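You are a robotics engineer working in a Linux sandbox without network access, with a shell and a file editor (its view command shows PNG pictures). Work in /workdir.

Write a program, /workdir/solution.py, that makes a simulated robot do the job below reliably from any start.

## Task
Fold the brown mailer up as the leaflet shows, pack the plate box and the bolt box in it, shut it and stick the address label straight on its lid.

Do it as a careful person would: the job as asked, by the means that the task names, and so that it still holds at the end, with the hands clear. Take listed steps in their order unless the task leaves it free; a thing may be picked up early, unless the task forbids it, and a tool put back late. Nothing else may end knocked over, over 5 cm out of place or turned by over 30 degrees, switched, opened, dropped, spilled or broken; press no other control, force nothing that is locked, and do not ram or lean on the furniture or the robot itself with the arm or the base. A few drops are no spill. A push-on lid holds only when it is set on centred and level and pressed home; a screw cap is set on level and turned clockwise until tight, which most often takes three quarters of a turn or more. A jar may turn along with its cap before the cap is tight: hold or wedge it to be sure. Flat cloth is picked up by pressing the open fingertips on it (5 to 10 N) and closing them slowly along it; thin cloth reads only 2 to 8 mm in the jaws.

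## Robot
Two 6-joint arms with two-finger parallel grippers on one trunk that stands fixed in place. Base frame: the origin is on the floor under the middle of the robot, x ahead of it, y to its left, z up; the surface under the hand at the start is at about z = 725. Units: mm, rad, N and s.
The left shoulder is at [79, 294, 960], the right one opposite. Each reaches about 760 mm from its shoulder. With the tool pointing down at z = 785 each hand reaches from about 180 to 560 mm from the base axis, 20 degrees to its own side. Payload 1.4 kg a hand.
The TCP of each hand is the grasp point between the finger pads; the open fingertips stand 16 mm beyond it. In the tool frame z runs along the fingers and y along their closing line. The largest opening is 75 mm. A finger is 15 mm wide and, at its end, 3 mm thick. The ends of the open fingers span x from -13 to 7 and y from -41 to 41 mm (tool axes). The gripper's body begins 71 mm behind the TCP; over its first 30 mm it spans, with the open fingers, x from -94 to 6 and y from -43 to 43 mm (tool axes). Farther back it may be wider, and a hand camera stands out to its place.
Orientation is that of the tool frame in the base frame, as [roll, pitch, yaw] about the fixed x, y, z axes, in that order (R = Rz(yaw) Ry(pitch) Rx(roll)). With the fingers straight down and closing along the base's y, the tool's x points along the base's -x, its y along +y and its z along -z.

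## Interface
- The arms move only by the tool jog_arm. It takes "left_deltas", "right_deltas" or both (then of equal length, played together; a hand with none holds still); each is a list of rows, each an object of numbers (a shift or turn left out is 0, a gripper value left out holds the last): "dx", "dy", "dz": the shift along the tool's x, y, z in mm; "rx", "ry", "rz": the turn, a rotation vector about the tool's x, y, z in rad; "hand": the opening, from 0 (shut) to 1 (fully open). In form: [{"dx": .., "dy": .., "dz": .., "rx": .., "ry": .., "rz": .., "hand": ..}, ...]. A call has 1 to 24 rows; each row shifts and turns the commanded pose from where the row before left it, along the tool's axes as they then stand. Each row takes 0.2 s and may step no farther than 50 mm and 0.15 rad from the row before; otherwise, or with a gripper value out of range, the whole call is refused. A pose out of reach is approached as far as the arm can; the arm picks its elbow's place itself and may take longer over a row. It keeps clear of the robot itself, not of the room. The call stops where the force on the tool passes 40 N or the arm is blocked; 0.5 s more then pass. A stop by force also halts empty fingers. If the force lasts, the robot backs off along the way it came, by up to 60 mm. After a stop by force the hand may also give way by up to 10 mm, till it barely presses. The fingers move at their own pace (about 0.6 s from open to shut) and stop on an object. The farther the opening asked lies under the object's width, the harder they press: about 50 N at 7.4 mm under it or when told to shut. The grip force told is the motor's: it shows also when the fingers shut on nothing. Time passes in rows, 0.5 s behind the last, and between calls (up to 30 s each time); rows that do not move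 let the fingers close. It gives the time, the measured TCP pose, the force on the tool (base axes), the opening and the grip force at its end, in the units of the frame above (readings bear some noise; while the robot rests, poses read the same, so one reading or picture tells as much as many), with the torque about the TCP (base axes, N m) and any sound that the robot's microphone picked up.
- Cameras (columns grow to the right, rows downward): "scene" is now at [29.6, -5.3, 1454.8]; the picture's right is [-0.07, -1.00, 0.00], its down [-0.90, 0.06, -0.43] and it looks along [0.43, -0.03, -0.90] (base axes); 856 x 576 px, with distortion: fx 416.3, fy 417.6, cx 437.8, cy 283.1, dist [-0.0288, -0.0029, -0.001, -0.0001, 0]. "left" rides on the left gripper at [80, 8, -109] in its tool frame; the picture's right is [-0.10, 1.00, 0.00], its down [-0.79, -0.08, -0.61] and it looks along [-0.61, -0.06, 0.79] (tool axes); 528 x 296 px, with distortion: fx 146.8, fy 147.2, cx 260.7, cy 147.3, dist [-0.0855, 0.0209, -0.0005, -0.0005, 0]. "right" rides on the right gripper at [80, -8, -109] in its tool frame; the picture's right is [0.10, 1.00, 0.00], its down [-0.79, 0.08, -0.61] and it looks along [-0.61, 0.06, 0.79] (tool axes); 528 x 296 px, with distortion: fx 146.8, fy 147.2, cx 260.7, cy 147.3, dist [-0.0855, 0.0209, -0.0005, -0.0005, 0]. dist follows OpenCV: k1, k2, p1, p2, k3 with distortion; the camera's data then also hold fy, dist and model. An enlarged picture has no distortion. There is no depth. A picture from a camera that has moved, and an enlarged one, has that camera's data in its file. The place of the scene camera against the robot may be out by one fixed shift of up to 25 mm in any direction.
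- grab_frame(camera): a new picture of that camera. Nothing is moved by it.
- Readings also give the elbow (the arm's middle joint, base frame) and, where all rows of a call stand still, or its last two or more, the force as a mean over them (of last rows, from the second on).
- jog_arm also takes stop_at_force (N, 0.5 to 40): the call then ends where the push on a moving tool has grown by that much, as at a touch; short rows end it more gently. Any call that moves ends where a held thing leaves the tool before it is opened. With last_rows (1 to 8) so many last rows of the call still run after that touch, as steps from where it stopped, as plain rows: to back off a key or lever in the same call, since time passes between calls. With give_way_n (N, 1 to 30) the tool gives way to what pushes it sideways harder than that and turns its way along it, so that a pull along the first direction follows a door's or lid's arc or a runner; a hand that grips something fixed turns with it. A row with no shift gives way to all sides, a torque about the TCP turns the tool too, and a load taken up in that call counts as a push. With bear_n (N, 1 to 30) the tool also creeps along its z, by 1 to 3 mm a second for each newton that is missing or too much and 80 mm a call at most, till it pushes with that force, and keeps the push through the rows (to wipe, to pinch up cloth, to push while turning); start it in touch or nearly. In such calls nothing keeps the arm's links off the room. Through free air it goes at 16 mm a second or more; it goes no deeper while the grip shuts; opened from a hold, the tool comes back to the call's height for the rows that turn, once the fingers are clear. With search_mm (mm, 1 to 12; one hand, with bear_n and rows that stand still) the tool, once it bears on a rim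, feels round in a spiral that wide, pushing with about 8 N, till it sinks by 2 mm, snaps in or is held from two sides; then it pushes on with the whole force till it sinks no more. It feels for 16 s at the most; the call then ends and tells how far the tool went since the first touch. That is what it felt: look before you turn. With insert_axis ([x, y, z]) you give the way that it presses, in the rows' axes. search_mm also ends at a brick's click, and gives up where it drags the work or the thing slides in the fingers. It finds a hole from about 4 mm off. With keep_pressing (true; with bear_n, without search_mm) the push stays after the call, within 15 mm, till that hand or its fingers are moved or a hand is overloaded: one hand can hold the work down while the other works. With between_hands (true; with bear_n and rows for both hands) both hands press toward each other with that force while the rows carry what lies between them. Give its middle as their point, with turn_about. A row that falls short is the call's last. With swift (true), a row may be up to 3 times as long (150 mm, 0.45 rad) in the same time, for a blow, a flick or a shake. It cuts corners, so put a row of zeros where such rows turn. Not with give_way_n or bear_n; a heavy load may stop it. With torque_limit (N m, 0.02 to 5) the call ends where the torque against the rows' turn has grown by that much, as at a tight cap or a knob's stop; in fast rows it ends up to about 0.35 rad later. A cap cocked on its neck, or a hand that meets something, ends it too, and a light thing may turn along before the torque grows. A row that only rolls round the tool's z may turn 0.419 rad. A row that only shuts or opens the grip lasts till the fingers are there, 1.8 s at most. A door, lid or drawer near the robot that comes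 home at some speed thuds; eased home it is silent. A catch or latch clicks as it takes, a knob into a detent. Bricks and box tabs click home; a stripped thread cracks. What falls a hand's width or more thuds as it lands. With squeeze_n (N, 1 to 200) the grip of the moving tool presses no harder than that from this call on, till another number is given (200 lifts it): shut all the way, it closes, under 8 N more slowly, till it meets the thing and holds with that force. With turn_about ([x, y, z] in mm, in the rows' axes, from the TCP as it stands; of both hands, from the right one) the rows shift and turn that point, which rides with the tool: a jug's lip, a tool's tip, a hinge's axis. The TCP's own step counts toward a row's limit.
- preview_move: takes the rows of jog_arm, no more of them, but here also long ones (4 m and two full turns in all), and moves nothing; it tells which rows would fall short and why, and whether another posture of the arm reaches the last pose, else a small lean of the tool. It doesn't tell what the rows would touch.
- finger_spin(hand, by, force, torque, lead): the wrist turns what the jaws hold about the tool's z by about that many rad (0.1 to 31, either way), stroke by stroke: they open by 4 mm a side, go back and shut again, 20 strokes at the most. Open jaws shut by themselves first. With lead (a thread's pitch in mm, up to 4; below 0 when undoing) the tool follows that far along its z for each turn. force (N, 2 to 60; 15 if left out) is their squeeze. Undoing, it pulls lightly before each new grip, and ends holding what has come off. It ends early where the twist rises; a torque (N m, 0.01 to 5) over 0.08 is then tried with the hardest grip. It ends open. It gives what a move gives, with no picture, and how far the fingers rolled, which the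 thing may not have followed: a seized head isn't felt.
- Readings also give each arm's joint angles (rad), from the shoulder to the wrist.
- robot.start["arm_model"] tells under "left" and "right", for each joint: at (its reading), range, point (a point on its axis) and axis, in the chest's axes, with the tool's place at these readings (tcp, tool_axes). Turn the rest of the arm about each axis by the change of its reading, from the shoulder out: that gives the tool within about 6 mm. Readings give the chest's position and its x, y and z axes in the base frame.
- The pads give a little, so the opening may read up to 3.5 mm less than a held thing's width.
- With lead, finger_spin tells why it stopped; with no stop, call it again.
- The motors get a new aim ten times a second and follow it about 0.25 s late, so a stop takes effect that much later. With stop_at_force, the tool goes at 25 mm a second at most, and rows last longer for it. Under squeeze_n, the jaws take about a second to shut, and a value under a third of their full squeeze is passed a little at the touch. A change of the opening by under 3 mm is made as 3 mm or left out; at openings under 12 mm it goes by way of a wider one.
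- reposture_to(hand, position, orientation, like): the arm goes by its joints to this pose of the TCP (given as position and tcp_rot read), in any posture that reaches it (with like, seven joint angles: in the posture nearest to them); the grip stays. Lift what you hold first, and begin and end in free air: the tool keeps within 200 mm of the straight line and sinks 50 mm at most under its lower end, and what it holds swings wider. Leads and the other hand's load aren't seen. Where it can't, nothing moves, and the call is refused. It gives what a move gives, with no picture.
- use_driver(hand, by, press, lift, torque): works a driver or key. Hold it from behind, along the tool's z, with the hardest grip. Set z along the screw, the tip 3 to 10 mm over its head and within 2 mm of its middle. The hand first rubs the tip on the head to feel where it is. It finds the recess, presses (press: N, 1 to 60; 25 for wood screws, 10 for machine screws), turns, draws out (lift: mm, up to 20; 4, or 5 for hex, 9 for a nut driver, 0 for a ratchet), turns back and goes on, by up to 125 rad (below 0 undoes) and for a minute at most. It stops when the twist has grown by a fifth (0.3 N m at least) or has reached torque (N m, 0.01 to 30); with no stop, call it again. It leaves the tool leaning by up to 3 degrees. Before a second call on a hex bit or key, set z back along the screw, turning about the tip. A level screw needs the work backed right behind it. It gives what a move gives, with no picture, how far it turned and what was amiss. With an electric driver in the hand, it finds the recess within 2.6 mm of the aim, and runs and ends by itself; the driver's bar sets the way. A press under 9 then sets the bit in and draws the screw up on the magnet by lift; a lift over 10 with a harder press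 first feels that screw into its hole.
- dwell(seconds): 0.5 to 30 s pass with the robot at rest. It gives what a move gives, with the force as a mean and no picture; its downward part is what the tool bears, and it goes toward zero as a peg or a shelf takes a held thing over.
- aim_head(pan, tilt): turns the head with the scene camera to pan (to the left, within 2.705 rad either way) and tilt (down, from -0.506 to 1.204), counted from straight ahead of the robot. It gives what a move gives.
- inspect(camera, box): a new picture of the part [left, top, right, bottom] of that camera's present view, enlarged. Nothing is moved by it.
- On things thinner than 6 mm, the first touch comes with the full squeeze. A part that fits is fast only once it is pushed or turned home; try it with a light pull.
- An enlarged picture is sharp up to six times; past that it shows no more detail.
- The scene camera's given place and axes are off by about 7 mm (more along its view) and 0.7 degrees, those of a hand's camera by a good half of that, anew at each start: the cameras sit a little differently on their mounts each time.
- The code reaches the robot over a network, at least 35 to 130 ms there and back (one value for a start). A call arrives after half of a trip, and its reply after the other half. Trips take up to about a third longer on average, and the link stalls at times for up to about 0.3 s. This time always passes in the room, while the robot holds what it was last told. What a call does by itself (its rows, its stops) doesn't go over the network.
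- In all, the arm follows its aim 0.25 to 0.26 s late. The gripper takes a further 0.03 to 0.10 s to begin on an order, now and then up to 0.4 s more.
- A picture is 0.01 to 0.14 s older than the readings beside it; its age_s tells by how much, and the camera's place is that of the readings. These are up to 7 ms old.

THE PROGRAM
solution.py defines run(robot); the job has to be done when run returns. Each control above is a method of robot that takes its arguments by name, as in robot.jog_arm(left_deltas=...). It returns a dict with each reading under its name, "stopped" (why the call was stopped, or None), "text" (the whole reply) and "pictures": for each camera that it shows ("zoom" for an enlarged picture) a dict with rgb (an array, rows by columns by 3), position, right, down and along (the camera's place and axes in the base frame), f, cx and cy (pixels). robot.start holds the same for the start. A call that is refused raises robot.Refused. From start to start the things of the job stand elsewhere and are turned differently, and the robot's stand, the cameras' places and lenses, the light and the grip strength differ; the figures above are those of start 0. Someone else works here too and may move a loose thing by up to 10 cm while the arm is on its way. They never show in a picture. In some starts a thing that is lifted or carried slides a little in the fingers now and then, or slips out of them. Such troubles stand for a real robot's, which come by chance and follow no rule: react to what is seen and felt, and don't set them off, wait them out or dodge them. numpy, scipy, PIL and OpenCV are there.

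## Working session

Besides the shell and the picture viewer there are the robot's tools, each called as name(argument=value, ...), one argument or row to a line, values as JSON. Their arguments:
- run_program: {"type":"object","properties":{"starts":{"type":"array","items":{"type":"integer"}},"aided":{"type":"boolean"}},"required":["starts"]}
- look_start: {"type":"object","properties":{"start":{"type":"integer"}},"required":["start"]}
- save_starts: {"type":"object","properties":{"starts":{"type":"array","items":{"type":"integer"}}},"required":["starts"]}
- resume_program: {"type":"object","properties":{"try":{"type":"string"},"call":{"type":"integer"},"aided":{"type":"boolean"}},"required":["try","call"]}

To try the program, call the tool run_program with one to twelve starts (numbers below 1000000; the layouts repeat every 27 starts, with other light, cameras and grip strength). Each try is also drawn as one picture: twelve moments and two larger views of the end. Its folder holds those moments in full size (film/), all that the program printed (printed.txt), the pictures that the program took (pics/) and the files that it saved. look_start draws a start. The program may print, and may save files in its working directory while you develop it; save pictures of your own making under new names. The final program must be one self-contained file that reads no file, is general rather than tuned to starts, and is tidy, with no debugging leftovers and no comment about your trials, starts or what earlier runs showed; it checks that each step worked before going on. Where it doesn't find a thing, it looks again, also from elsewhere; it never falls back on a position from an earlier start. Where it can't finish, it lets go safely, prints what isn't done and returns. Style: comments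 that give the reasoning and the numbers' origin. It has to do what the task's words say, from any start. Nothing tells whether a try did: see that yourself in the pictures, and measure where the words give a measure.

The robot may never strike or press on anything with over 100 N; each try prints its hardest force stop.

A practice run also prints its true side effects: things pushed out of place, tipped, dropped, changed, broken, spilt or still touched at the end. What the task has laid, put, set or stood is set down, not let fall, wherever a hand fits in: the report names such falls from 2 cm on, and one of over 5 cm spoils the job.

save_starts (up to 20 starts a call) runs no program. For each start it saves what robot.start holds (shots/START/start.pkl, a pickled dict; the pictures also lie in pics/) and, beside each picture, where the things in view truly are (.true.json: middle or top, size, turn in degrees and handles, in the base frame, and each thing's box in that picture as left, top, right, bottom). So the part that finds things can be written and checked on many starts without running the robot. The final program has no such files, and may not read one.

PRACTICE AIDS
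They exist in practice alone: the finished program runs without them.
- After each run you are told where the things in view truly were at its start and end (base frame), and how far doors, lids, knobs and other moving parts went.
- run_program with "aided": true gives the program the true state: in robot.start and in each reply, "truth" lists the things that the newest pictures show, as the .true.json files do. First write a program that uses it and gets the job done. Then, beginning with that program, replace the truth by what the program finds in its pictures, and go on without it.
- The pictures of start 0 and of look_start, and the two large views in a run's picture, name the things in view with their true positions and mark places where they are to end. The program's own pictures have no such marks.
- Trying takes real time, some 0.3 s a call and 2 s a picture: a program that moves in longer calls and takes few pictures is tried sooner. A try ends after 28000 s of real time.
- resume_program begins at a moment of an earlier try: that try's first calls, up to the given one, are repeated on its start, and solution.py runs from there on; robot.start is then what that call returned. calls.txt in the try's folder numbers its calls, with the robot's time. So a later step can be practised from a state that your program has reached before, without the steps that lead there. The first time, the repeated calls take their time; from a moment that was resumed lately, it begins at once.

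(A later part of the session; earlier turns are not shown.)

View /workdir/tmp/v.jpg

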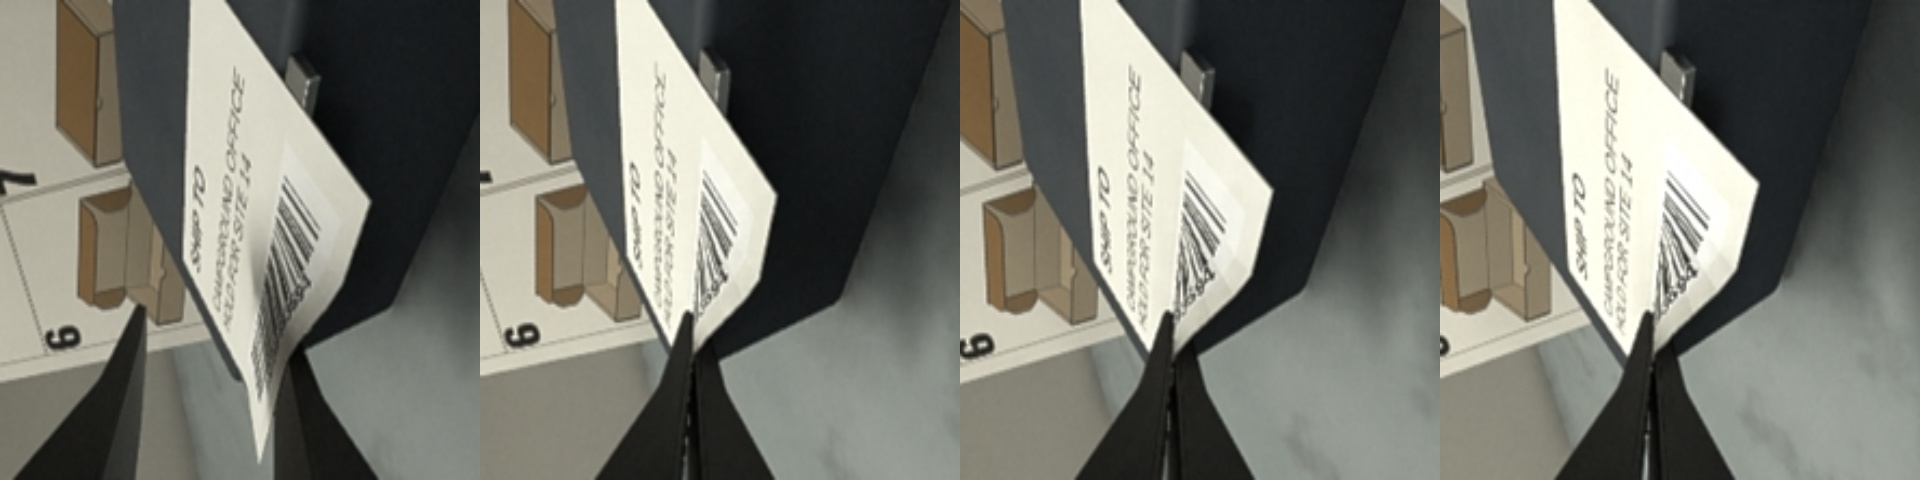

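```bash
cd /workdir && ls && ls src runs | tail -30 && cat exp.py && cat devlayer.py
```

```text
L
__pycache__
build.sh
core.py
dev.py
devlayer.py
dry.py
exp.py
last.sh
maps.py
old
pics
runs
shots
solution.py
src
start0
t1.py
t10.py
t2.py
t3.py
t4.py
t5.py
t6.py
t7.py
t8.py
t9.py
tmp
vis.py
074_start10
075_start10
076_start10
077_start10
078_start10
079_start10
080_start10
081_start10
082_start10
083_start10
084_start10
085_start10
086_start10
087_start10
088_start10
089_start10
090_start10
091_start10
092_start10

src:
a_base.py
b_mailer.py
c_rig.py
d_see.py
e_things.py
m_job.py
n_fold.py
o_pack.py
p_shut.py
def lab(job, tag, hand='right'):
    r = job.rig.reading; L = job.blocks['label']
    tag = f"{tag} w{r[hand + '_gripper_width']:.1f} F{L.R.T @ job.rig.force(hand)}"
    job.snap(tag, at=job.mailer.local(job.rig.tip(hand)), half=60)
    job.snap(tag, cam=hand, box=[150, 70, 380, 226])
    t = TRUTH['address label']; log('   label', (t['centre'] - L.centre) @ L.R, t['yaw'], t['tilt'], t['foot_top_z'], t['size'], 'tip', (job.rig.tip(hand) - L.centre) @ L.R)
@guarded
def run(robot):
    job = begin(robot, '/workdir/runs/089_start10/shut.pkl'); rig = job.rig; TRACE[0] = 0; DEC[0] = 0; ONLY[0] = 'lid$'
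    R = job.mailer.R.T @ pointing(0, 0, 180)
    aim = Aim((0, -40, 66), R, 0).placed(job.mailer)
    job.travel('left', aim.moved(50 * UP))
    rig.press('left', aim, 10); job.let_go('left', 40); job.travel('left', job.home('left'))
    job.survey(['label'])
    mark(job, 'closed')
    L = job.blocks['label']; F = Frame(L.centre, L.yaw); log(L.centre, L.yaw, TRUTH['address label'])
    H = Hinge(vec(0, -13.5, 0), vec(0, -1, 0)); a = 30
    R = H.astride(a, vec(-1, 0, 0), 20)
    def low(y, z, w=36): return Aim((0, y, z), R, w, at=fingertip(R, -H.normal(a), w)).placed(F)
    job.travel('right', low(-65, 0))
    mend = rig.settle('right', low(-50, -16)); lab(job, 'before')
    rig.go({'right': mend(low(-24, -16))}, step=6); lab(job, 'under')
    rig.go({'right': mend(low(-24, 3))}, step=4); lab(job, 'up')
    rig.go({'right': [mend(low(-24, 3, w)) for w in (30, 24, 18, 12, 6, 0, 0, 0)]}, squeeze_n=15); lab(job, 'shut')
    mark(job, 'pinched')
    for y, z in ((-20, 20), (-10, 45), (-10, 80)):
        rig.go({'right': mend(low(y, z, 0))}, step=4); lab(job, f'lift {z}')
    mark(job, 'lifted')

# ================= development layer =================
import os, sys, json, pickle
sys.path.insert(0, '/workdir')
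import dev
from dev import log
np.set_printoptions(precision=0, suppress=True, linewidth=200)
Job.dry = 'DRY' in os.environ
TRUTH = {}
SHORT = {'front wall': 'front', 'back wall': 'back', 'outer wall': 'outer', 'wall top': 'top', 'inner wall': 'inner', 'lid wing': 'wing', 'tuck flap': 'tuck'}
def pname(n):
    n = n.replace('brown mailer ', '')
    for a, b in SHORT.items(): n = n.replace(a, b)
    return n
def sname(n): return pname(n).replace('left ', 'L').replace('right ', 'R').replace('front ear', 'fe').replace('back ear', 'be')
class Counted:
    def __init__(s, robot): s._r = robot; s.n = 0; s.start = robot.start; s.Refused = robot.Refused; s.take(robot.start)
    def take(s, r):
        for t in r.get('truth') or []: TRUTH[t['name']] = t
        if r.get('truth'): LAST[0] = r['truth']
    def __getattr__(s, k):
        f = getattr(s._r, k)
        def g(*a, **kw):
            r = f(*a, **kw); s.n += 1; s.take(r); return r
        return g
VERB = [0]
_jog = Rig.jog
def jog(s, **kw):
    _jog(s, **kw); r = s.reading
    extra = [l for l in r['text'].split('\n') if l and not l.startswith(('left_', 'right_', 'chest', 'time', 'head', 'left joints', 'right joints'))]
    if extra: log(f"{r['time_s']:.0f}s", *[e[:200] for e in extra])
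Rig.jog = jog
_go = Rig.go
def go(s, paths, **kw):
    ln = sys._getframe(1); ln = ln.f_back if ln.f_code.co_name in ('play', 'touch', 'press') else ln
    where = f"{ln.f_code.co_name}:{ln.f_lineno}"
    if Job.dry:
        for h, path in paths.items():
            path = path if isinstance(path, list) else [path]
            m = s.margin(h, *stack(path)).min()
            cm = [s.arms[h].command(a) for a in path]
            mc = s.margin(h, np.array([c[0] for c in cm]), np.array([c[1] for c in cm])).min()
            g = min(gap(arm_balls(s.arms[h], *c, a.opening or 0), arm_balls(s.arms[OTHER[h]], *s.commanded[OTHER[h]], s.opening(OTHER[h]))) for a, c in zip(path, cm)) if h == list(paths)[0] else 99
            if min(m, mc) < 0.08 or g < 15: log('WARN', where, h, f'margin {m:.2f} cmd {mc:.2f} gap {g:.0f}')
    if Job.dry and JOB.mailer is not None and ln.f_code.co_name != 'travel':
        for h, path in paths.items():
            if h == JOB.holding: continue
            path = path if isinstance(path, list) else [path]
            for a in path:
                c, r = s.balls(h, a, a.opening if a.opening is not None else s.opening(h)); far = np.linalg.norm(c - a.point, axis=1) > 50
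                for n, cloud in JOB.things.items():
                    d = (cKDTree(cloud).query(c)[0] - r).min()
                    if d < 10: log('NEAR', where, h, n, f'{d:.0f}', JOB.mailer.local(a.point))
                for n in PANELS:
                    d = (cKDTree(JOB.mailer(card_points(JOB.angles, [n]))).query(c[far])[0] - r[far]).min()
                    if d < 6: log('NEAR', where, h, n, f'{d:.0f}', JOB.mailer.local(a.point))
    _go(s, paths, **kw)
    if VERB[0]:
        log(f"{s.reading['time_s']:.0f}s {where}", *[f"{h[0]} e{JOB.mailer.R.T @ (s.tip(h, s.aims[h].at) - s.aims[h].point)} F{JOB.mailer.R.T @ s.force(h)} w{s.opening(h):.0f}" + (f" lag{s.commanded[h][0] - s.read(h)[0]}{np.degrees(rotvec(s.commanded[h][1] @ s.read(h)[1].T))} q{np.degrees(s.reading[h + '_joint angles'])}" if VERB[0] > 1 else '') for h in paths if h != JOB.holding])
Rig.go = go
def note(s, *t): log('  ', *t)
Job.note = note
STRIP = []; DEC = [0]; ONLY = ['']
def addstrip(rgb, tag):
    im = cv2.resize(np.ascontiguousarray(rgb[:, :, ::-1]), (480, 323), interpolation=cv2.INTER_AREA)
    im = (255 * (im / 255.) ** 0.7).astype('uint8'); cv2.putText(im, f'{len(STRIP)} {tag}', (5, 22), 0, 0.7, (0, 255, 255), 2); STRIP.append(im)
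    k = (len(STRIP) - 1) // 12 * 12; L = STRIP[k:]; L = L + [im * 0] * (-len(L) % 4)
    cv2.imwrite(f'strip{k // 12}.jpg', np.vstack([np.hstack(L[i:i + 4]) for i in range(0, len(L), 4)]))
def snap(s, tag='', at=(0, 0, 50), half=120, cam='scene', box=None):
    if s.dry: return
    if cam == 'scene':
        if not hasattr(s, '_scene'): s._scene = s.robot.grab_frame(camera='scene')['pictures']['scene']
        u, v = dev.project(s._scene, s.mailer(*at))[0]; hv = half * 576 / 856
        u = np.clip(u, half, 856 - half); v = np.clip(v, hv, 575 - hv); box = [u - half, v - hv, u + half, v + hv]
    r = s.robot.inspect(camera=cam, box=[int(b) for b in box]) if box is not None else s.robot.grab_frame(camera=cam)
    addstrip(r['pictures']['zoom' if box is not None else cam]['rgb'], tag); tr = r.get('truth') or []
    log(f"SNAP {len(STRIP) - 1} {s.rig.reading['time_s']:.0f}s {tag}:", *sorted(f"{sname(t['name'])}={t['now']:.{DEC[0]}f}" for t in tr if 'now' in t and abs(t['now']) > 1.5 and re.search(ONLY[0], t['name'])),
        *[f"| {t['centre']} yaw {t['yaw']:.0f} tilt {t['tilt']}" for t in tr if t['name'] == 'brown mailer'],
        *[f"| {t['name'][:5]} {Frame(TRUTH['brown mailer']['centre'], TRUTH['brown mailer']['yaw']).local(t['centre'])} {wrap(2 * (t['yaw'] - TRUTH['brown mailer']['yaw'])) / 2:.1f} t{t.get('tilt')}" for t in tr if t['name'] in WATCH])
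WATCH = []
Job.snap = snap
def block(centre, yaw, size):
    g = np.meshgrid(*[np.linspace(-a / 2, a / 2, int(a / 12) + 2) for a in size])
    return Frame(centre, yaw)(np.stack(g, -1).reshape(-1, 3))
def true_look(s, fresh=True):
    if s.dry and s.mailer is not None: return
    if fresh and not s.dry: s.robot.grab_frame(camera='scene')
    t = TRUTH['brown mailer']; s.mailer = Frame([*t['centre'][:2], 725.], t['yaw'])
    for k in ('plate box', 'bolt box'):
        if k in TRUTH: t = TRUTH[k]; s.things[k] = block(t['centre'], t['yaw'], t['size'])
    if 'address label' in TRUTH and 'feeder' not in s.things:
        t = TRUTH['address label']; f = Frame([*t['centre'][:2], 762], t['yaw'])
        s.things['feeder'] = np.vstack([block(f(0, 46, 0), f.yaw, (120, 118, 75)), block(f(0, 0, 38), f.yaw, (90, 75, 1))])
    for n, t in TRUTH.items():
        if 'now' in t: s.angles[pname(n)] = t['now']
def shift(job, hand, spot, goal, n=8):
    a = job.mailer
    job.slide(hand, spot, [Frame(a.origin + (goal.origin - a.origin) * t, a.yaw + wrap(goal.yaw - a.yaw) * t) for t in np.linspace(0, 1, n)[1:]])
def begin(robot, state=None):
    global JOB
    robot = Counted(robot); robot.start = dict(robot.start)
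    if 'arm_model' not in robot.start: robot.start['arm_model'] = pickle.load(open('/workdir/shots/0/start.pkl', 'rb'))['arm_model']
    if 'scene' not in robot.start.get('pictures', {}) or 'left' not in robot.start['pictures']: robot.start['pictures'] = pickle.load(open('/workdir/shots/0/start.pkl', 'rb'))['pictures']
    JOB = job = Job(robot); job.base_calls = 0; job.gauge = None
    if state:
        d = pickle.load(open(state, 'rb'))
        job.rig.commanded = d['cmd']; job.rig.aims = {h: Aim(*a) for h, a in d['aims'].items()}; job.mailer = Frame(*d['mailer']); job.angles = d['angles']; job.things = d['things']; job.blocks = {k: Block(*v) for k, v in d.get('blocks', {}).items()}; job.base_calls = d['n']; job.holding = d.get('holding')
        for h, e in d.get('errors', {}).items(): job.rig.arms[h].errors = e
        job.scene_error = d.get('scene_error', job.scene_error); job.scene = d.get('scene', job.scene); job.rig.mounts = d.get('mounts', job.rig.mounts); job.gauge = d.get('gauge')
        for k, v in d['truth'].items(): TRUTH.setdefault(k, v)
        if Job.dry: robot._r.set(d['cmd'], d['open'])
    return job
def mark(job, name):
    n = job.base_calls + job.robot.n
    pickle.dump(dict(cmd=job.rig.commanded, aims={h: (a.point, a.R, a.opening, a.force, a.at) for h, a in job.rig.aims.items()}, mailer=(job.mailer.origin, job.mailer.yaw),
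                     angles=job.angles, things=job.things, blocks={k: (b.centre, b.R, b.size) for k, b in job.blocks.items()}, n=n, holding=job.holding, errors={h: job.rig.arms[h].errors for h in HANDS}, scene_error=job.scene_error, scene=job.scene, mounts=job.rig.mounts, gauge=job.gauge, truth=TRUTH, open={h: job.rig.opening(h) for h in HANDS}), open(f'{name}.pkl', 'wb'))
    log(f'MARK {name} call {job.robot.n} (+{job.base_calls})')
def overlay(job, view, card, tag=''):
    im = np.ascontiguousarray(view.rgb.astype('uint8')); k = 960 / im.shape[1]; im = cv2.resize(im, None, fx=k, fy=k, interpolation=cv2.INTER_CUBIC)
    keep, points, pixels, normals, on = card.rim(view)
    for p, o in zip(pixels, on): cv2.circle(im, tuple(np.round(((p + .5) * k - .5) * 8).astype(int)), 12, (0, 0, 255) if o else (255, 0, 0), -1, cv2.LINE_AA, 3)
    addstrip(im, tag)
def shown(job, views, card):
    if SHOW[0]:
        for v in views: overlay(job, v, card, 'look')
    log('      true', *sorted(f"{sname(t['name'])}={t['now']:.0f}" for t in LAST[0] if 'now' in t and abs(t['now']) > 1.5), *[f"| err {job.mailer.origin[:2] - t['centre'][:2]} {wrap(job.mailer.yaw - t['yaw']):.1f} at {t['centre']}" for t in LAST[0] if t['name'] == 'brown mailer'])
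SHOW = [1]; LAST = [[]]
Job.shown = shown
_look = Job.look
Job.look = lambda s, *a, **k: 1.0 if s.dry else _look(s, *a, **k)
def true_things(job):
    m, a = job.mailer, dict(job.angles); job.mailer = None; true_look(job, False)
    if m is not None: job.mailer, job.angles = m, a
def tr(job, tag, hand='left', cam=True):
    r = job.rig.reading
    tag = f"{tag} w{r[hand + '_gripper_width']:.0f} F{job.mailer.R.T @ job.rig.force(hand)}"
    if cam: job.snap(tag, cam=hand, box=[170, 90, 360, 218])
    else: job.snap(tag)

TRACE = [1]
Job.trace = lambda job, tag, hand: tr(job, tag, hand, TRACE[0] == 2) if TRACE[0] else None
if Job.dry:
    _pose = Rig.pose
    Rig.pose = lambda s, h: (s.aims[h].tcp, s.aims[h].R) if hasattr(s, 'aims') else _pose(s, h)
def home(job):
    for h in HANDS: job.travel(h, job.home(h))
def guarded(f):
    def run(robot):
        if Job.dry: return f(robot)
        try: f(robot)
        except Exception as e:
            import traceback
            log('CRASH', repr(e)[:200], *[f'{t.name}:{t.lineno}' for t in traceback.extract_tb(e.__traceback__)][1:])
            try: JOB.snap('crash')
            except Exception: pass
    return run

def seen_block(job, view, block):
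    if not SHOW[0] or job.dry: return
    im = np.ascontiguousarray(view.rgb.astype('uint8')); k = 960 / im.shape[1]; im = cv2.resize(im, None, fx=k, fy=k, interpolation=cv2.INTER_CUBIC)
    for p in block.rim(view)[1]: cv2.circle(im, tuple(np.round(((p + .5) * k - .5) * 8).astype(int)), 12, (255, 0, 0), -1, cv2.LINE_AA, 3)
    addstrip(im, 'block')
Job.seen_block = seen_block
if Job.dry:
    fit_block = lambda view, name, block, *a: (block, 1.0, 1.0)
    def dry_survey(job, names):
        for n in names:
            t = TRUTH['address label' if n == 'label' else n]; job.remember(n, Block(t['centre'], yawed(t['yaw']), SIZES[n]))
        return []
    Job.survey = dry_survey
```

```bash
cd /workdir && cat src/a_base.py src/b_mailer.py src/c_rig.py
```

```text
import itertools
import re

import cv2
import numpy as np
from scipy.spatial import cKDTree
from scipy.spatial.transform import Rotation

UP = np.array([0.0, 0.0, 1.0])
HANDS = ("left", "right")
OTHER = {"left": "right", "right": "left"}
# The sign of the mailer's x on each hand's side (x runs to the robot's right, y to the lid).
SIDE = {"left": -1, "right": 1}


class GiveUp(Exception):
    """The job cannot go on; the text says what is not done."""


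class Blocked(Exception):
    """A move ended before its last row."""


# ---------------------------------------------------------------- geometry

def vec(*v):
    return np.array(v, float)


def unit(v):
    return v / np.maximum(np.linalg.norm(v, axis=-1, keepdims=True), 1e-12)


def turn(rotvec):
    return cv2.Rodrigues(np.asarray(rotvec, float))[0]


def rotvec(R):
    return Rotation.from_matrix(R).as_rotvec()


def sin(deg):
    return np.sin(np.radians(deg))


def cos(deg):
    return np.cos(np.radians(deg))


def wrap(deg):
    return (deg + 180) % 360 - 180


def yawed(deg):
    return turn(UP * np.radians(deg))


def axes(z, x):
    """The tool attitude with its fingers along z and its camera side as near to x as can be."""
    z = unit(np.asarray(z, float))
    x = unit(x - z * (x @ z))
    return np.column_stack([x, np.cross(z, x), z])


def pointing(azimuth, tilt, camera):
    """Fingers `tilt` degrees off straight down towards `azimuth`, the camera on the side `camera`."""
    return axes(vec(cos(azimuth) * sin(tilt), sin(azimuth) * sin(tilt), -cos(tilt)),
                vec(cos(camera), sin(camera), 0))


class Frame:
    """A place on the table: an origin and a turn about the vertical."""

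    def __init__(self, origin, yaw):
        self.origin, self.yaw, self.R = np.asarray(origin, float), float(yaw), yawed(yaw)

    def __call__(self, *p):
        return self.origin + np.asarray(p[0] if len(p) == 1 else p, float) @ self.R.T

    def local(self, p):
        return (np.asarray(p, float) - self.origin) @ self.R

    def towards(self, goal, count=7):
        return [Frame(self.origin + (goal.origin - self.origin) * t, self.yaw + wrap(goal.yaw - self.yaw) * t)
                for t in np.linspace(0, 1, count)]


# ---------------------------------------------------------------- the arms

# The middle of the shut fingertips in the tool frame (task sheet: 16 mm beyond the TCP).
TIP = vec(1, 0, 16)
OPEN = 75.0
# The edge of the gripper's body behind the fingers' straight side (task sheet).
PALM = vec(6, 0, -71)


def fingertip(R, towards, opening=OPEN):
    """The tool point at the tip of that finger which lies towards the given direction. The tip is
    12 mm wide, so a leaning finger stands on its lower corner."""
    return TIP + vec(-6 * np.clip(R[2, 0] / 0.15, -1, 1), np.sign(R[:, 1] @ towards) * (opening / 2 + 1), 0)


def leading(R, push):
    """The point of the shut fingertips (12 by 5 mm) that comes first in the direction `push`."""
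    return TIP + np.clip(unit(push) @ R / 0.3, -1, 1) * (6, 2.5, 0)


def _attitudes(step=13):
    tilts = np.arange(0, 80, step)
    ways = [(a, t) for t in tilts for a in np.linspace(0, 360, int(360 * sin(t) / step) + 1, endpoint=False)]
    return np.array([pointing(a, t, a) @ yawed(roll) for a, t in ways for roll in range(0, 360, 20)])


# All attitudes with the fingers pointing below the level, and what it costs to swing from one to another.
ATTITUDES = _attitudes()
SWING = np.degrees(np.arccos(np.clip((np.inner(*[ATTITUDES.reshape(-1, 9).astype(np.float32)] * 2) - 1) / 2, -1, 1)))
SWING_COST = np.where(SWING < 25, 0.02 * SWING ** 2, np.inf)


class Aim:
    """A waypoint: tool point `at` on `point` with attitude R, exerting `force` there."""

    def __init__(self, point, R, opening=None, force=None, at=TIP):
        self.point, self.R, self.opening, self.at = np.asarray(point, float), R, opening, at
        self.force = None if force is None else np.asarray(force, float)

    @property
    def tcp(self):
        return self.point - self.R @ self.at

    def moved(self, shift, opening=None, force=None):
        return Aim(self.point + shift, self.R, self.opening if opening is None else opening, force, self.at)

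    def placed(self, frame):
        """The same waypoint, given in `frame`, in base coordinates."""
        force = None if self.force is None else frame.R @ self.force
        return Aim(frame(self.point), frame.R @ self.R, self.opening, force, self.at)


class Arm:
    """Kinematics of one arm, with its link lengths taken from robot.start["arm_model"]."""

    JOINTS = [0, 1, 3, 4, 5, 6]       # the third of the seven readings is no joint and stays 0
    # N m per rad: the torque read over how far each joint stays behind its command.
    # The links bend by another 6 % of that, which only the hand's camera shows.
    STIFFNESS = vec(80, 80, 80, 10, 10, 10) / 1.06

    # What the calibration may find, as standard deviations: offsets of the six joints (degrees), a shift
    # of the whole arm (mm), and the hand camera's shift (mm) and turn (degrees) on its mount.
    SLACK = vec(1, 1, 1, 4, 4, 4, 10, 10, 10, 3, 3, 3, 0.4, 0.4, 0.4)

    def __init__(self, model, chest):
        self.errors = np.zeros(len(self.SLACK))
        self.load = np.zeros((0, 4))       # balls that fill what the hand carries
        pick = lambda key: np.array(model[key], float)[self.JOINTS]
        self.rest, self.range = pick("at"), pick("range")
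        self.points, self.axes = pick("point") + chest, unit(pick("axis"))
        self.tcp = np.array(model["tcp"]) + chest
        u, _, v = np.linalg.svd(np.array(model["tool_axes"]).T)
        self.R = u @ v
        # With all joints at zero the arm stands upright, which lays its lengths bare.
        p, R, pts, axs = self.chain(np.zeros(6))
        self.sign = -np.sign(axs[0, 2])
        self.foot, self.shoulder = pts[0], pts[1]
        self.upper = np.linalg.norm(pts[2] - pts[1])
        fore = pts[3] - pts[2]
        self.fore, self.crank = np.linalg.norm(fore), np.arctan2(fore[0], fore[2])
        wrist = vec(pts[5, 0], pts[4, 1], pts[4, 2])
        self.neck, self.wrist = np.linalg.norm(wrist - pts[3]), R.T @ (wrist - p)

    def chain(self, q):
        R, t, pts, axs = np.eye(3), np.zeros(3), [], []
        for point, axis, angle in zip(self.points, self.axes, q - self.rest):
            pts.append(R @ point + t)
            axs.append(R @ axis)
            Q = turn(axis * angle)
            t, R = R @ (point - Q @ point) + t, R @ Q
        return R @ self.tcp + t, R @ self.R, np.array(pts), np.array(axs)

    def solve(self, p, R, true=True):
        """Joint readings for true (or read) TCP poses of any leading shape, their least distance from a
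        limit (negative if out of reach), and the places of shoulder, elbow, wrist pitch joint and wrist."""
        dot = lambda a, b: (a * b).sum(-1)
        offsets, shift = np.radians(self.errors[:6]) * true, self.errors[6:9] * true
        wrist = p - shift + R @ self.wrist
        azimuth = np.arctan2(wrist[..., 1] - self.foot[1], wrist[..., 0] - self.foot[0])
        out = np.stack([np.cos(azimuth), np.sin(azimuth), 0 * azimuth], -1)
        across = np.cross(UP, out)
        z, x = R[..., 2], R[..., 0]
        pitch = np.arctan2(dot(z, out), z[..., 2]) % (2 * np.pi)
        neck = np.sin(pitch)[..., None] * out + np.cos(pitch)[..., None] * UP
        joint = wrist - self.neck * neck
        shoulder = vec(*self.foot[:2], self.shoulder[2]) + (self.shoulder[0] - self.foot[0]) * out
        r, h = dot(joint - shoulder, out), (joint - shoulder)[..., 2]
        bend = (r * r + h * h - self.upper ** 2 - self.fore ** 2) / (2 * self.upper * self.fore)
        gamma = np.arccos(np.clip(bend, -1, 1))
        q2 = np.arctan2(r, h) - np.arctan2(self.fore * np.sin(gamma), self.upper + self.fore * np.cos(gamma))
        q3 = gamma - self.crank
        x0 = np.cos(pitch)[..., None] * out - np.sin(pitch)[..., None] * UP
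        q = np.stack([-self.sign * azimuth, q2, q3, pitch - q2 - q3,
                      np.arccos(np.clip(-self.sign * dot(z, across), -1, 1)),
                      -self.sign * np.arctan2(dot(np.cross(x0, x), z), dot(x0, x))], -1) - offsets
        margin = np.minimum(q - self.range[:, 0], self.range[:, 1] - q).min(-1)
        # A nearly stretched elbow counts as a limit too: there the arm cannot push along itself.
        margin = np.minimum(margin, 3 * (0.94 - bend))
        elbow = shoulder + self.upper * (np.sin(q2)[..., None] * out + np.cos(q2)[..., None] * UP)
        return q, margin, np.stack([shoulder, elbow, joint, wrist], -2) + shift

    def place(self, q, errors=None):
        """The true pose at these joint readings."""
        errors = self.errors if errors is None else errors
        p, R = self.chain(q + np.radians(errors[:6]))[:2]
        return p + errors[6:9], R

    def true(self, p, R, errors=None):
        """The true pose for a pose as it is read."""
        q = self.solve(p, R, False)[0]
        (p0, R0), (p1, R1) = self.chain(q)[:2], self.place(q, errors)
        return p + p1 - p0, R1 @ R0.T @ R

    def command(self, aim):
        """The pose to command so that the soft joints, once bent, give the aim's pose and force."""
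        q = self.solve(aim.tcp, aim.R)[0]
        p0, R0 = self.place(q)
        if aim.force is not None:
            pts, axs = self.chain(q + np.radians(self.errors[:6]))[2:]
            q = q + np.cross(axs, aim.point - self.errors[6:9] - pts) @ aim.force / 1000 / self.STIFFNESS
        p1, R1 = self.chain(q)[:2]
        return aim.tcp + p1 - p0, R1 @ R0.T @ aim.R


def hand_balls(opening):
    """Balls (x, y, z, radius; tool frame) that fill fingers, slide, motor and camera."""
    finger = [(1, 1, 13, 3), (-4, 3, 0, 6), (-2, 4, -15, 7), (-20, 4, -12, 6), (-2, 7, -32, 9),
              (-22, 7, -32, 9), (-42, 6, -32, 8)]
    balls = [(x, s * (opening / 2 + y), z, r) for x, y, z, r in finger for s in (-1, 1)]
    balls += [(x, s * (opening / 2 + 10), -58, 13) for x in (-6, -32, -58, -85) for s in (-1, 1)]
    balls += [(x, y, -86, 20) for x in (-12, -44, -76) for y in (-26, 0, 26)]
    balls += [(-44, 0, -120, 34), (-44, 0, -166, 40), (10, 0, -127, 9), (35, 0, -127, 9),
              (60, 0, -127, 9), (86, 0, -126, 22)]
    return np.array(balls, float)


def arm_balls(arm, p, R, opening):
    """Centres (leading shape of p, ball, 3) and radii of the balls that fill a whole arm."""
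    hand = np.vstack([hand_balls(opening), arm.load])
    joints = arm.solve(p, R)[2]
    t = np.linspace(0.2, 1, 5)[:, None]
    links = [joints[..., i, None, :] * (1 - t) + joints[..., i + 1, None, :] * t for i in (0, 1)]
    shoulder, elbow, joint, wrist = np.moveaxis(joints, -2, 0)
    motor = wrist + 65 * unit(np.cross(wrist - joint, np.cross(elbow - shoulder, joint - elbow)))
    centres = p[..., None, :] + hand[:, :3] @ np.swapaxes(R, -1, -2)
    return np.concatenate([centres, motor[..., None, :]] + links, -2), np.r_[hand[:, 3], 35, np.full(10, 42.0)]


def gap(a, b):
    """The least distance between two sets of balls."""
    distance = np.linalg.norm(a[0][..., :, None, :] - b[0][..., None, :, :], axis=-1)
    return (distance - a[1][:, None] - b[1]).min((-1, -2))


# ---------------------------------------------------------------- the mailer

CARD = 3.0


def _blank():
    """The die-cut blank, measured off a rectified picture (mm; x along the box, y to the lid).
    name: (parent, a point of its crease, the way it lies from there, outline)."""
    both = lambda half: half + [(-x, y) for x, y in half[::-1]]
    notch = [(11, -124), (8, -117), (3, -113.5)]
    panels = {
        "base": (None, None, None, both([(108, -62), (108, 62)])),
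        "front": ("base", (0, -62), (0, -1), both([(105.5, -62), (105.5, -124)] + notch)),
        "back": ("base", (0, 62), (0, 1), both([(105, 62), (105, 124.6)])),
        "lid": ("back", (0, 124.6), (0, 1), both([(97, 124.6), (97, 243)])),
        "tuck": ("lid", (0, 243), (0, 1), both([(92.5, 243), (92.5, 282), (90, 291), (83, 298), (73, 301)])),
    }
    ear = [(105, 64), (159, 64), (163, 68), (163, 106), (138, 120), (105, 121.5)]
    wing = [(97, 128), (108, 130), (120, 138), (134, 153), (151, 177), (151, 220), (97, 238)]
    for hand, s in SIDE.items():
        flap = lambda parent, x, outline: (parent, (s * x, 0), (s, 0), [(s * a, b) for a, b in outline])
        panels.update({
            f"{hand} front ear": flap("front", 105, [(x, -y) for x, y in ear]),
            f"{hand} back ear": flap("back", 105, ear),
            f"{hand} wing": flap("lid", 96.5, wing),
            f"{hand} outer": flap("base", 108, [(108, -63), (171, -63), (171, 63), (108, 63)]),
            f"{hand} top": flap(f"{hand} outer", 171, [(171, -59), (177.4, -59), (177.4, 59), (171, 59)]),
            f"{hand} inner": flap(f"{hand} top", 177.4, [(177.4, -59), (240, -56), (240, 56), (177.4, 59)]),
        })
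    return panels


PANELS = _blank()


class Hinge:
    """A crease through `point`; its flap lies along `flat` at 0 degrees and along `raised` at 90."""

    def __init__(self, point, flat, raised=UP):
        self.point, self.flat, self.raised = np.asarray(point, float), np.asarray(flat, float), raised

    def along(self, angle):
        return self.flat * cos(angle) + self.raised * sin(angle)

    def normal(self, angle):
        return self.along(angle + 90)

    def at(self, angle, radius, behind=0.0):
        """A point `radius` out on the flap and `behind` it on the side that pushes it on."""
        return self.point + radius * self.along(angle) - behind * self.normal(angle)

    def astride(self, angle, side, lean):
        """The attitude of fingers that point down both faces of the flap at `angle`. They lean by `lean`
        towards `side`, a way along the crease; the camera is on the other side."""
        return axes(side * sin(lean) - self.along(angle) * cos(lean), -side)


def panel_poses(angles):
    """For each panel the (R, t) that takes points of the flat blank to their folded places."""
    poses = {}
    for name, (parent, point, way, _) in PANELS.items():
        if parent is None:
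            poses[name] = np.eye(3), vec(0, 0, CARD / 2)
            continue
        R, t = poses[parent]
        Q, pivot = turn(vec(way[1], -way[0], 0) * np.radians(angles.get(name, 0.0))), vec(*point, 0)
        poses[name] = R @ Q, t + R @ (pivot - Q @ pivot)
    return poses


def crease(name, angles, x=0.0, y=0.0):
    """The named panel's crease as it now stands (mailer frame), taken at blank position x or y."""
    parent, point, way, _ = PANELS[name]
    R, t = panel_poses(angles)[parent]
    return Hinge(R @ vec(point[0] or x, point[1] or y, 0) + t, R @ vec(*way, 0), R @ UP)


def outside(angles, panel, x, y, behind=0.0):
    """Where the blank's point x, y lies on the panel's outer face (or `behind` it), and the inward normal."""
    R, t = panel_poses(angles)[panel]
    return R @ vec(x, y, -CARD / 2 - behind) + t, R @ UP


def _samples(outline, pitch=8):
    outline = np.array(outline, np.float32)
    low, high = outline.min(0), outline.max(0)
    grid = [(x, y) for x in np.arange(low[0], high[0], pitch) for y in np.arange(low[1], high[1], pitch)]
    points = [p for p in grid if cv2.pointPolygonTest(outline, (float(p[0]), float(p[1])), True) > 3]
    for a, b in zip(outline, np.roll(outline, -1, 0)):
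        points += list(np.linspace(a, b, int(np.linalg.norm(b - a) / pitch) + 1, endpoint=False))
    return np.c_[np.array(points), np.zeros(len(points))]


SAMPLES = {name: _samples(panel[3]) for name, panel in PANELS.items()}


def card_points(angles, names=PANELS):
    """Points all over the folded card (mailer frame)."""
    poses = panel_poses(angles)
    return np.vstack([SAMPLES[name] @ poses[name][0].T + poses[name][1] for name in names])


# ---------------------------------------------------------------- moving the hands

class Rig:
    """Both arms. The robot takes relative rows only, so the commanded poses are kept here."""

    def __init__(self, robot):
        self.robot, self.reading = robot, robot.start
        chest = np.array(robot.start["chest position"], float)
        self.arms = {h: Arm(robot.start["arm_model"][h], chest) for h in HANDS}
        self.commanded = {h: self.read(h) for h in HANDS}
        self.mounts = {h: (robot.start["pictures"][h]["position"] - self.read(h)[0]) @ self.read(h)[1] for h in HANDS}
        self.aims = {h: self.here(h) for h in HANDS}
        self.clicks = 0

    def read(self, hand):
        return (np.array(self.reading[hand + "_position"], float),
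                Rotation.from_euler("xyz", self.reading[hand + "_tcp_rot"]).as_matrix())

    def pose(self, hand):
        return self.arms[hand].true(*self.read(hand))

    def camera_error(self, hand, read, errors=None):
        """The rigid motion (R, t) from where the hand's camera is said to be to where it is."""
        arm = self.arms[hand]
        errors = arm.errors if errors is None else errors
        p, R = arm.true(*read, errors)
        Q = R @ turn(np.radians(errors[12:])) @ read[1].T
        return Q, p + R @ (self.mounts[hand] + errors[9:12]) - Q @ (read[0] + read[1] @ self.mounts[hand])

    def tip(self, hand, at=TIP):
        p, R = self.pose(hand)
        return p + R @ at

    def here(self, hand, at=TIP):
        return Aim(self.tip(hand, at), self.pose(hand)[1], at=at)

    def force(self, hand):
        """The force on the tool."""
        return np.array(self.reading[hand + "_ft_force"], float)

    def opening(self, hand):
        return self.reading[hand + "_gripper_width"]

    def jog(self, **arguments):
        self.reading = self.robot.jog_arm(**arguments)
        self.clicks += self.reading["text"].count("click")

    def rows(self, goals, step, swing):
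        """Cuts the way through `goals` ({hand: (position, attitude, opening)}) into rows.
        Each comes with the commanded poses that it leads to."""
        now, rows = dict(self.commanded), []
        for goal in goals:
            start = dict(now)
            turns = {h: rotvec(start[h][1].T @ goal[h][1]) for h in goal}
            count = int(np.ceil(max(1, *(max(np.linalg.norm(goal[h][0] - start[h][0]) / step,
                                             np.linalg.norm(turns[h]) / swing) - 1e-6 for h in goal))))
            for share in np.arange(1, count + 1) / count:
                row = {}
                for h, (end, _, opening) in goal.items():
                    p, R = start[h][0] + (end - start[h][0]) * share, start[h][1] @ turn(turns[h] * share)
                    delta = np.r_[now[h][1].T @ (p - now[h][0]), rotvec(now[h][1].T @ R)]
                    row[h] = dict(zip(("dx", "dy", "dz", "rx", "ry", "rz"), map(float, delta)))
                    if opening is not None:
                        row[h]["hand"] = float(np.clip(opening / OPEN, 0, 1))
                    now[h] = p, R
                rows.append((row, dict(now)))
        return rows

    def go(self, paths, step=30.0, swing=0.13, **options):
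        """Plays {hand: aim or list of aims} together, `step` mm and `swing` rad a row at the most."""
        paths = {h: path if isinstance(path, list) else [path] for h, path in paths.items()}
        aims = [{h: path[min(i, len(path) - 1)] for h, path in paths.items()} for i in range(max(map(len, paths.values())))]
        rows = self.rows([{h: (*self.arms[h].command(a), a.opening) for h, a in both.items()} for both in aims], step, swing)
        while rows:
            self.jog(**{h + "_deltas": [row[h] for row, _ in rows[:24]] for h in rows[0][0]}, **options)
            stopped = self.reading["stopped"]
            if not stopped and "out of reach" not in self.reading["text"]:
                self.commanded, rows = rows[:24][-1][1], rows[24:]
                continue
            # A stop puts the commands of both hands where the hands are.
            for h in HANDS if stopped else paths:
                self.commanded[h] = self.read(h)
            if not stopped or "held thing left" not in stopped:
                self.aims.update({h: self.here(h) for h in (HANDS if stopped else paths)})
                raise Blocked(stopped or "a pose is out of reach")
            # Card that springs out from between the fingers is no reason to stop.
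            rest = rows[int(re.search(r"row (\d+)", stopped)[1]) - 1:]
            rows = self.rows([{h: (*poses[h], OPEN * row[h]["hand"] if "hand" in row.get(h, ()) else None) for h in HANDS}
                              for row, poses in rest], step, swing)
        self.aims.update(aims[-1])

    def settle(self, hand, aim):
        """Goes to an aim in free air and makes up for sag and friction. Gives a function that does so for
        other aims nearby."""
        shift, spin = np.zeros(3), np.zeros(3)
        mend = lambda a: Aim(a.point + shift, turn(spin) @ a.R, a.opening, a.force, a.at)
        for _ in range(4):
            self.go({hand: mend(aim)}, step=15)
            miss, twist = aim.point - self.tip(hand, aim.at), rotvec(aim.R @ self.pose(hand)[1].T)
            if np.linalg.norm(miss) < 1.2 and np.linalg.norm(twist) < 0.012:
                break
            shift, spin = np.clip(shift + 0.8 * miss, -15, 15), np.clip(spin + 0.8 * twist, -0.08, 0.08)
        return mend

    def wait(self, seconds):
        self.reading = self.robot.dwell(seconds=seconds)

    def touch(self, hand, aim):
        """Lowers the tool point from where it is onto the surface at `aim`; gives the height read there."""
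        self.go({hand: [aim.moved(12 * UP), aim.moved(-2 * UP), aim.moved(-4 * UP, force=-3 * UP)]}, step=7)
        return self.tip(hand, aim.at)[2]

    def press(self, hand, aim, force):
        """Stands the hand on `aim` with a downward force. The arm is stiff that way, so the full force is
        fed forward from the pose read in a light touch, not from the pose aimed at."""
        self.go({hand: [aim.moved(6 * UP), aim, aim.moved(0, force=-9 * UP)]}, step=8)
        self.go({hand: self.here(hand, aim.at).moved(0, aim.opening, -force * UP)}, step=6)

    def balls(self, hand, aim=None, opening=None):
        aim = aim or self.aims[hand]
        return arm_balls(self.arms[hand], aim.tcp, aim.R, self.opening(hand) if opening is None else opening)

    def margin(self, hand, p, R):
        """How far poses are from the arm's limits (rad). The robot refuses poses with any part of the
        hand within 170 mm of the trunk's middle plane; 100 mm from there count as one radian."""
        balls = hand_balls(OPEN)
        ahead = (p[..., None, 0] + R[..., 0, :] @ balls[:, :3].T - balls[:, 3]).min(-1)
        return np.minimum(self.arms[hand].solve(p, R)[1], (ahead - 160) / 100)

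    def glide(self, hand, start, end):
        """Waypoints from one aim to another with all joints turning evenly, which keeps off their limits."""
        arm = self.arms[hand]
        a, b = arm.solve(start.tcp, start.R)[0], arm.solve(end.tcp, end.R)[0]
        poses = [arm.place(q) for q in np.linspace(a, b, int(max(np.abs(b - a).max() / 0.1, np.linalg.norm(end.tcp - start.tcp) / 25)) + 2)[1:-1]]
        return [Aim(p + R @ TIP, R, end.opening) for p, R in poses] + [end]
```

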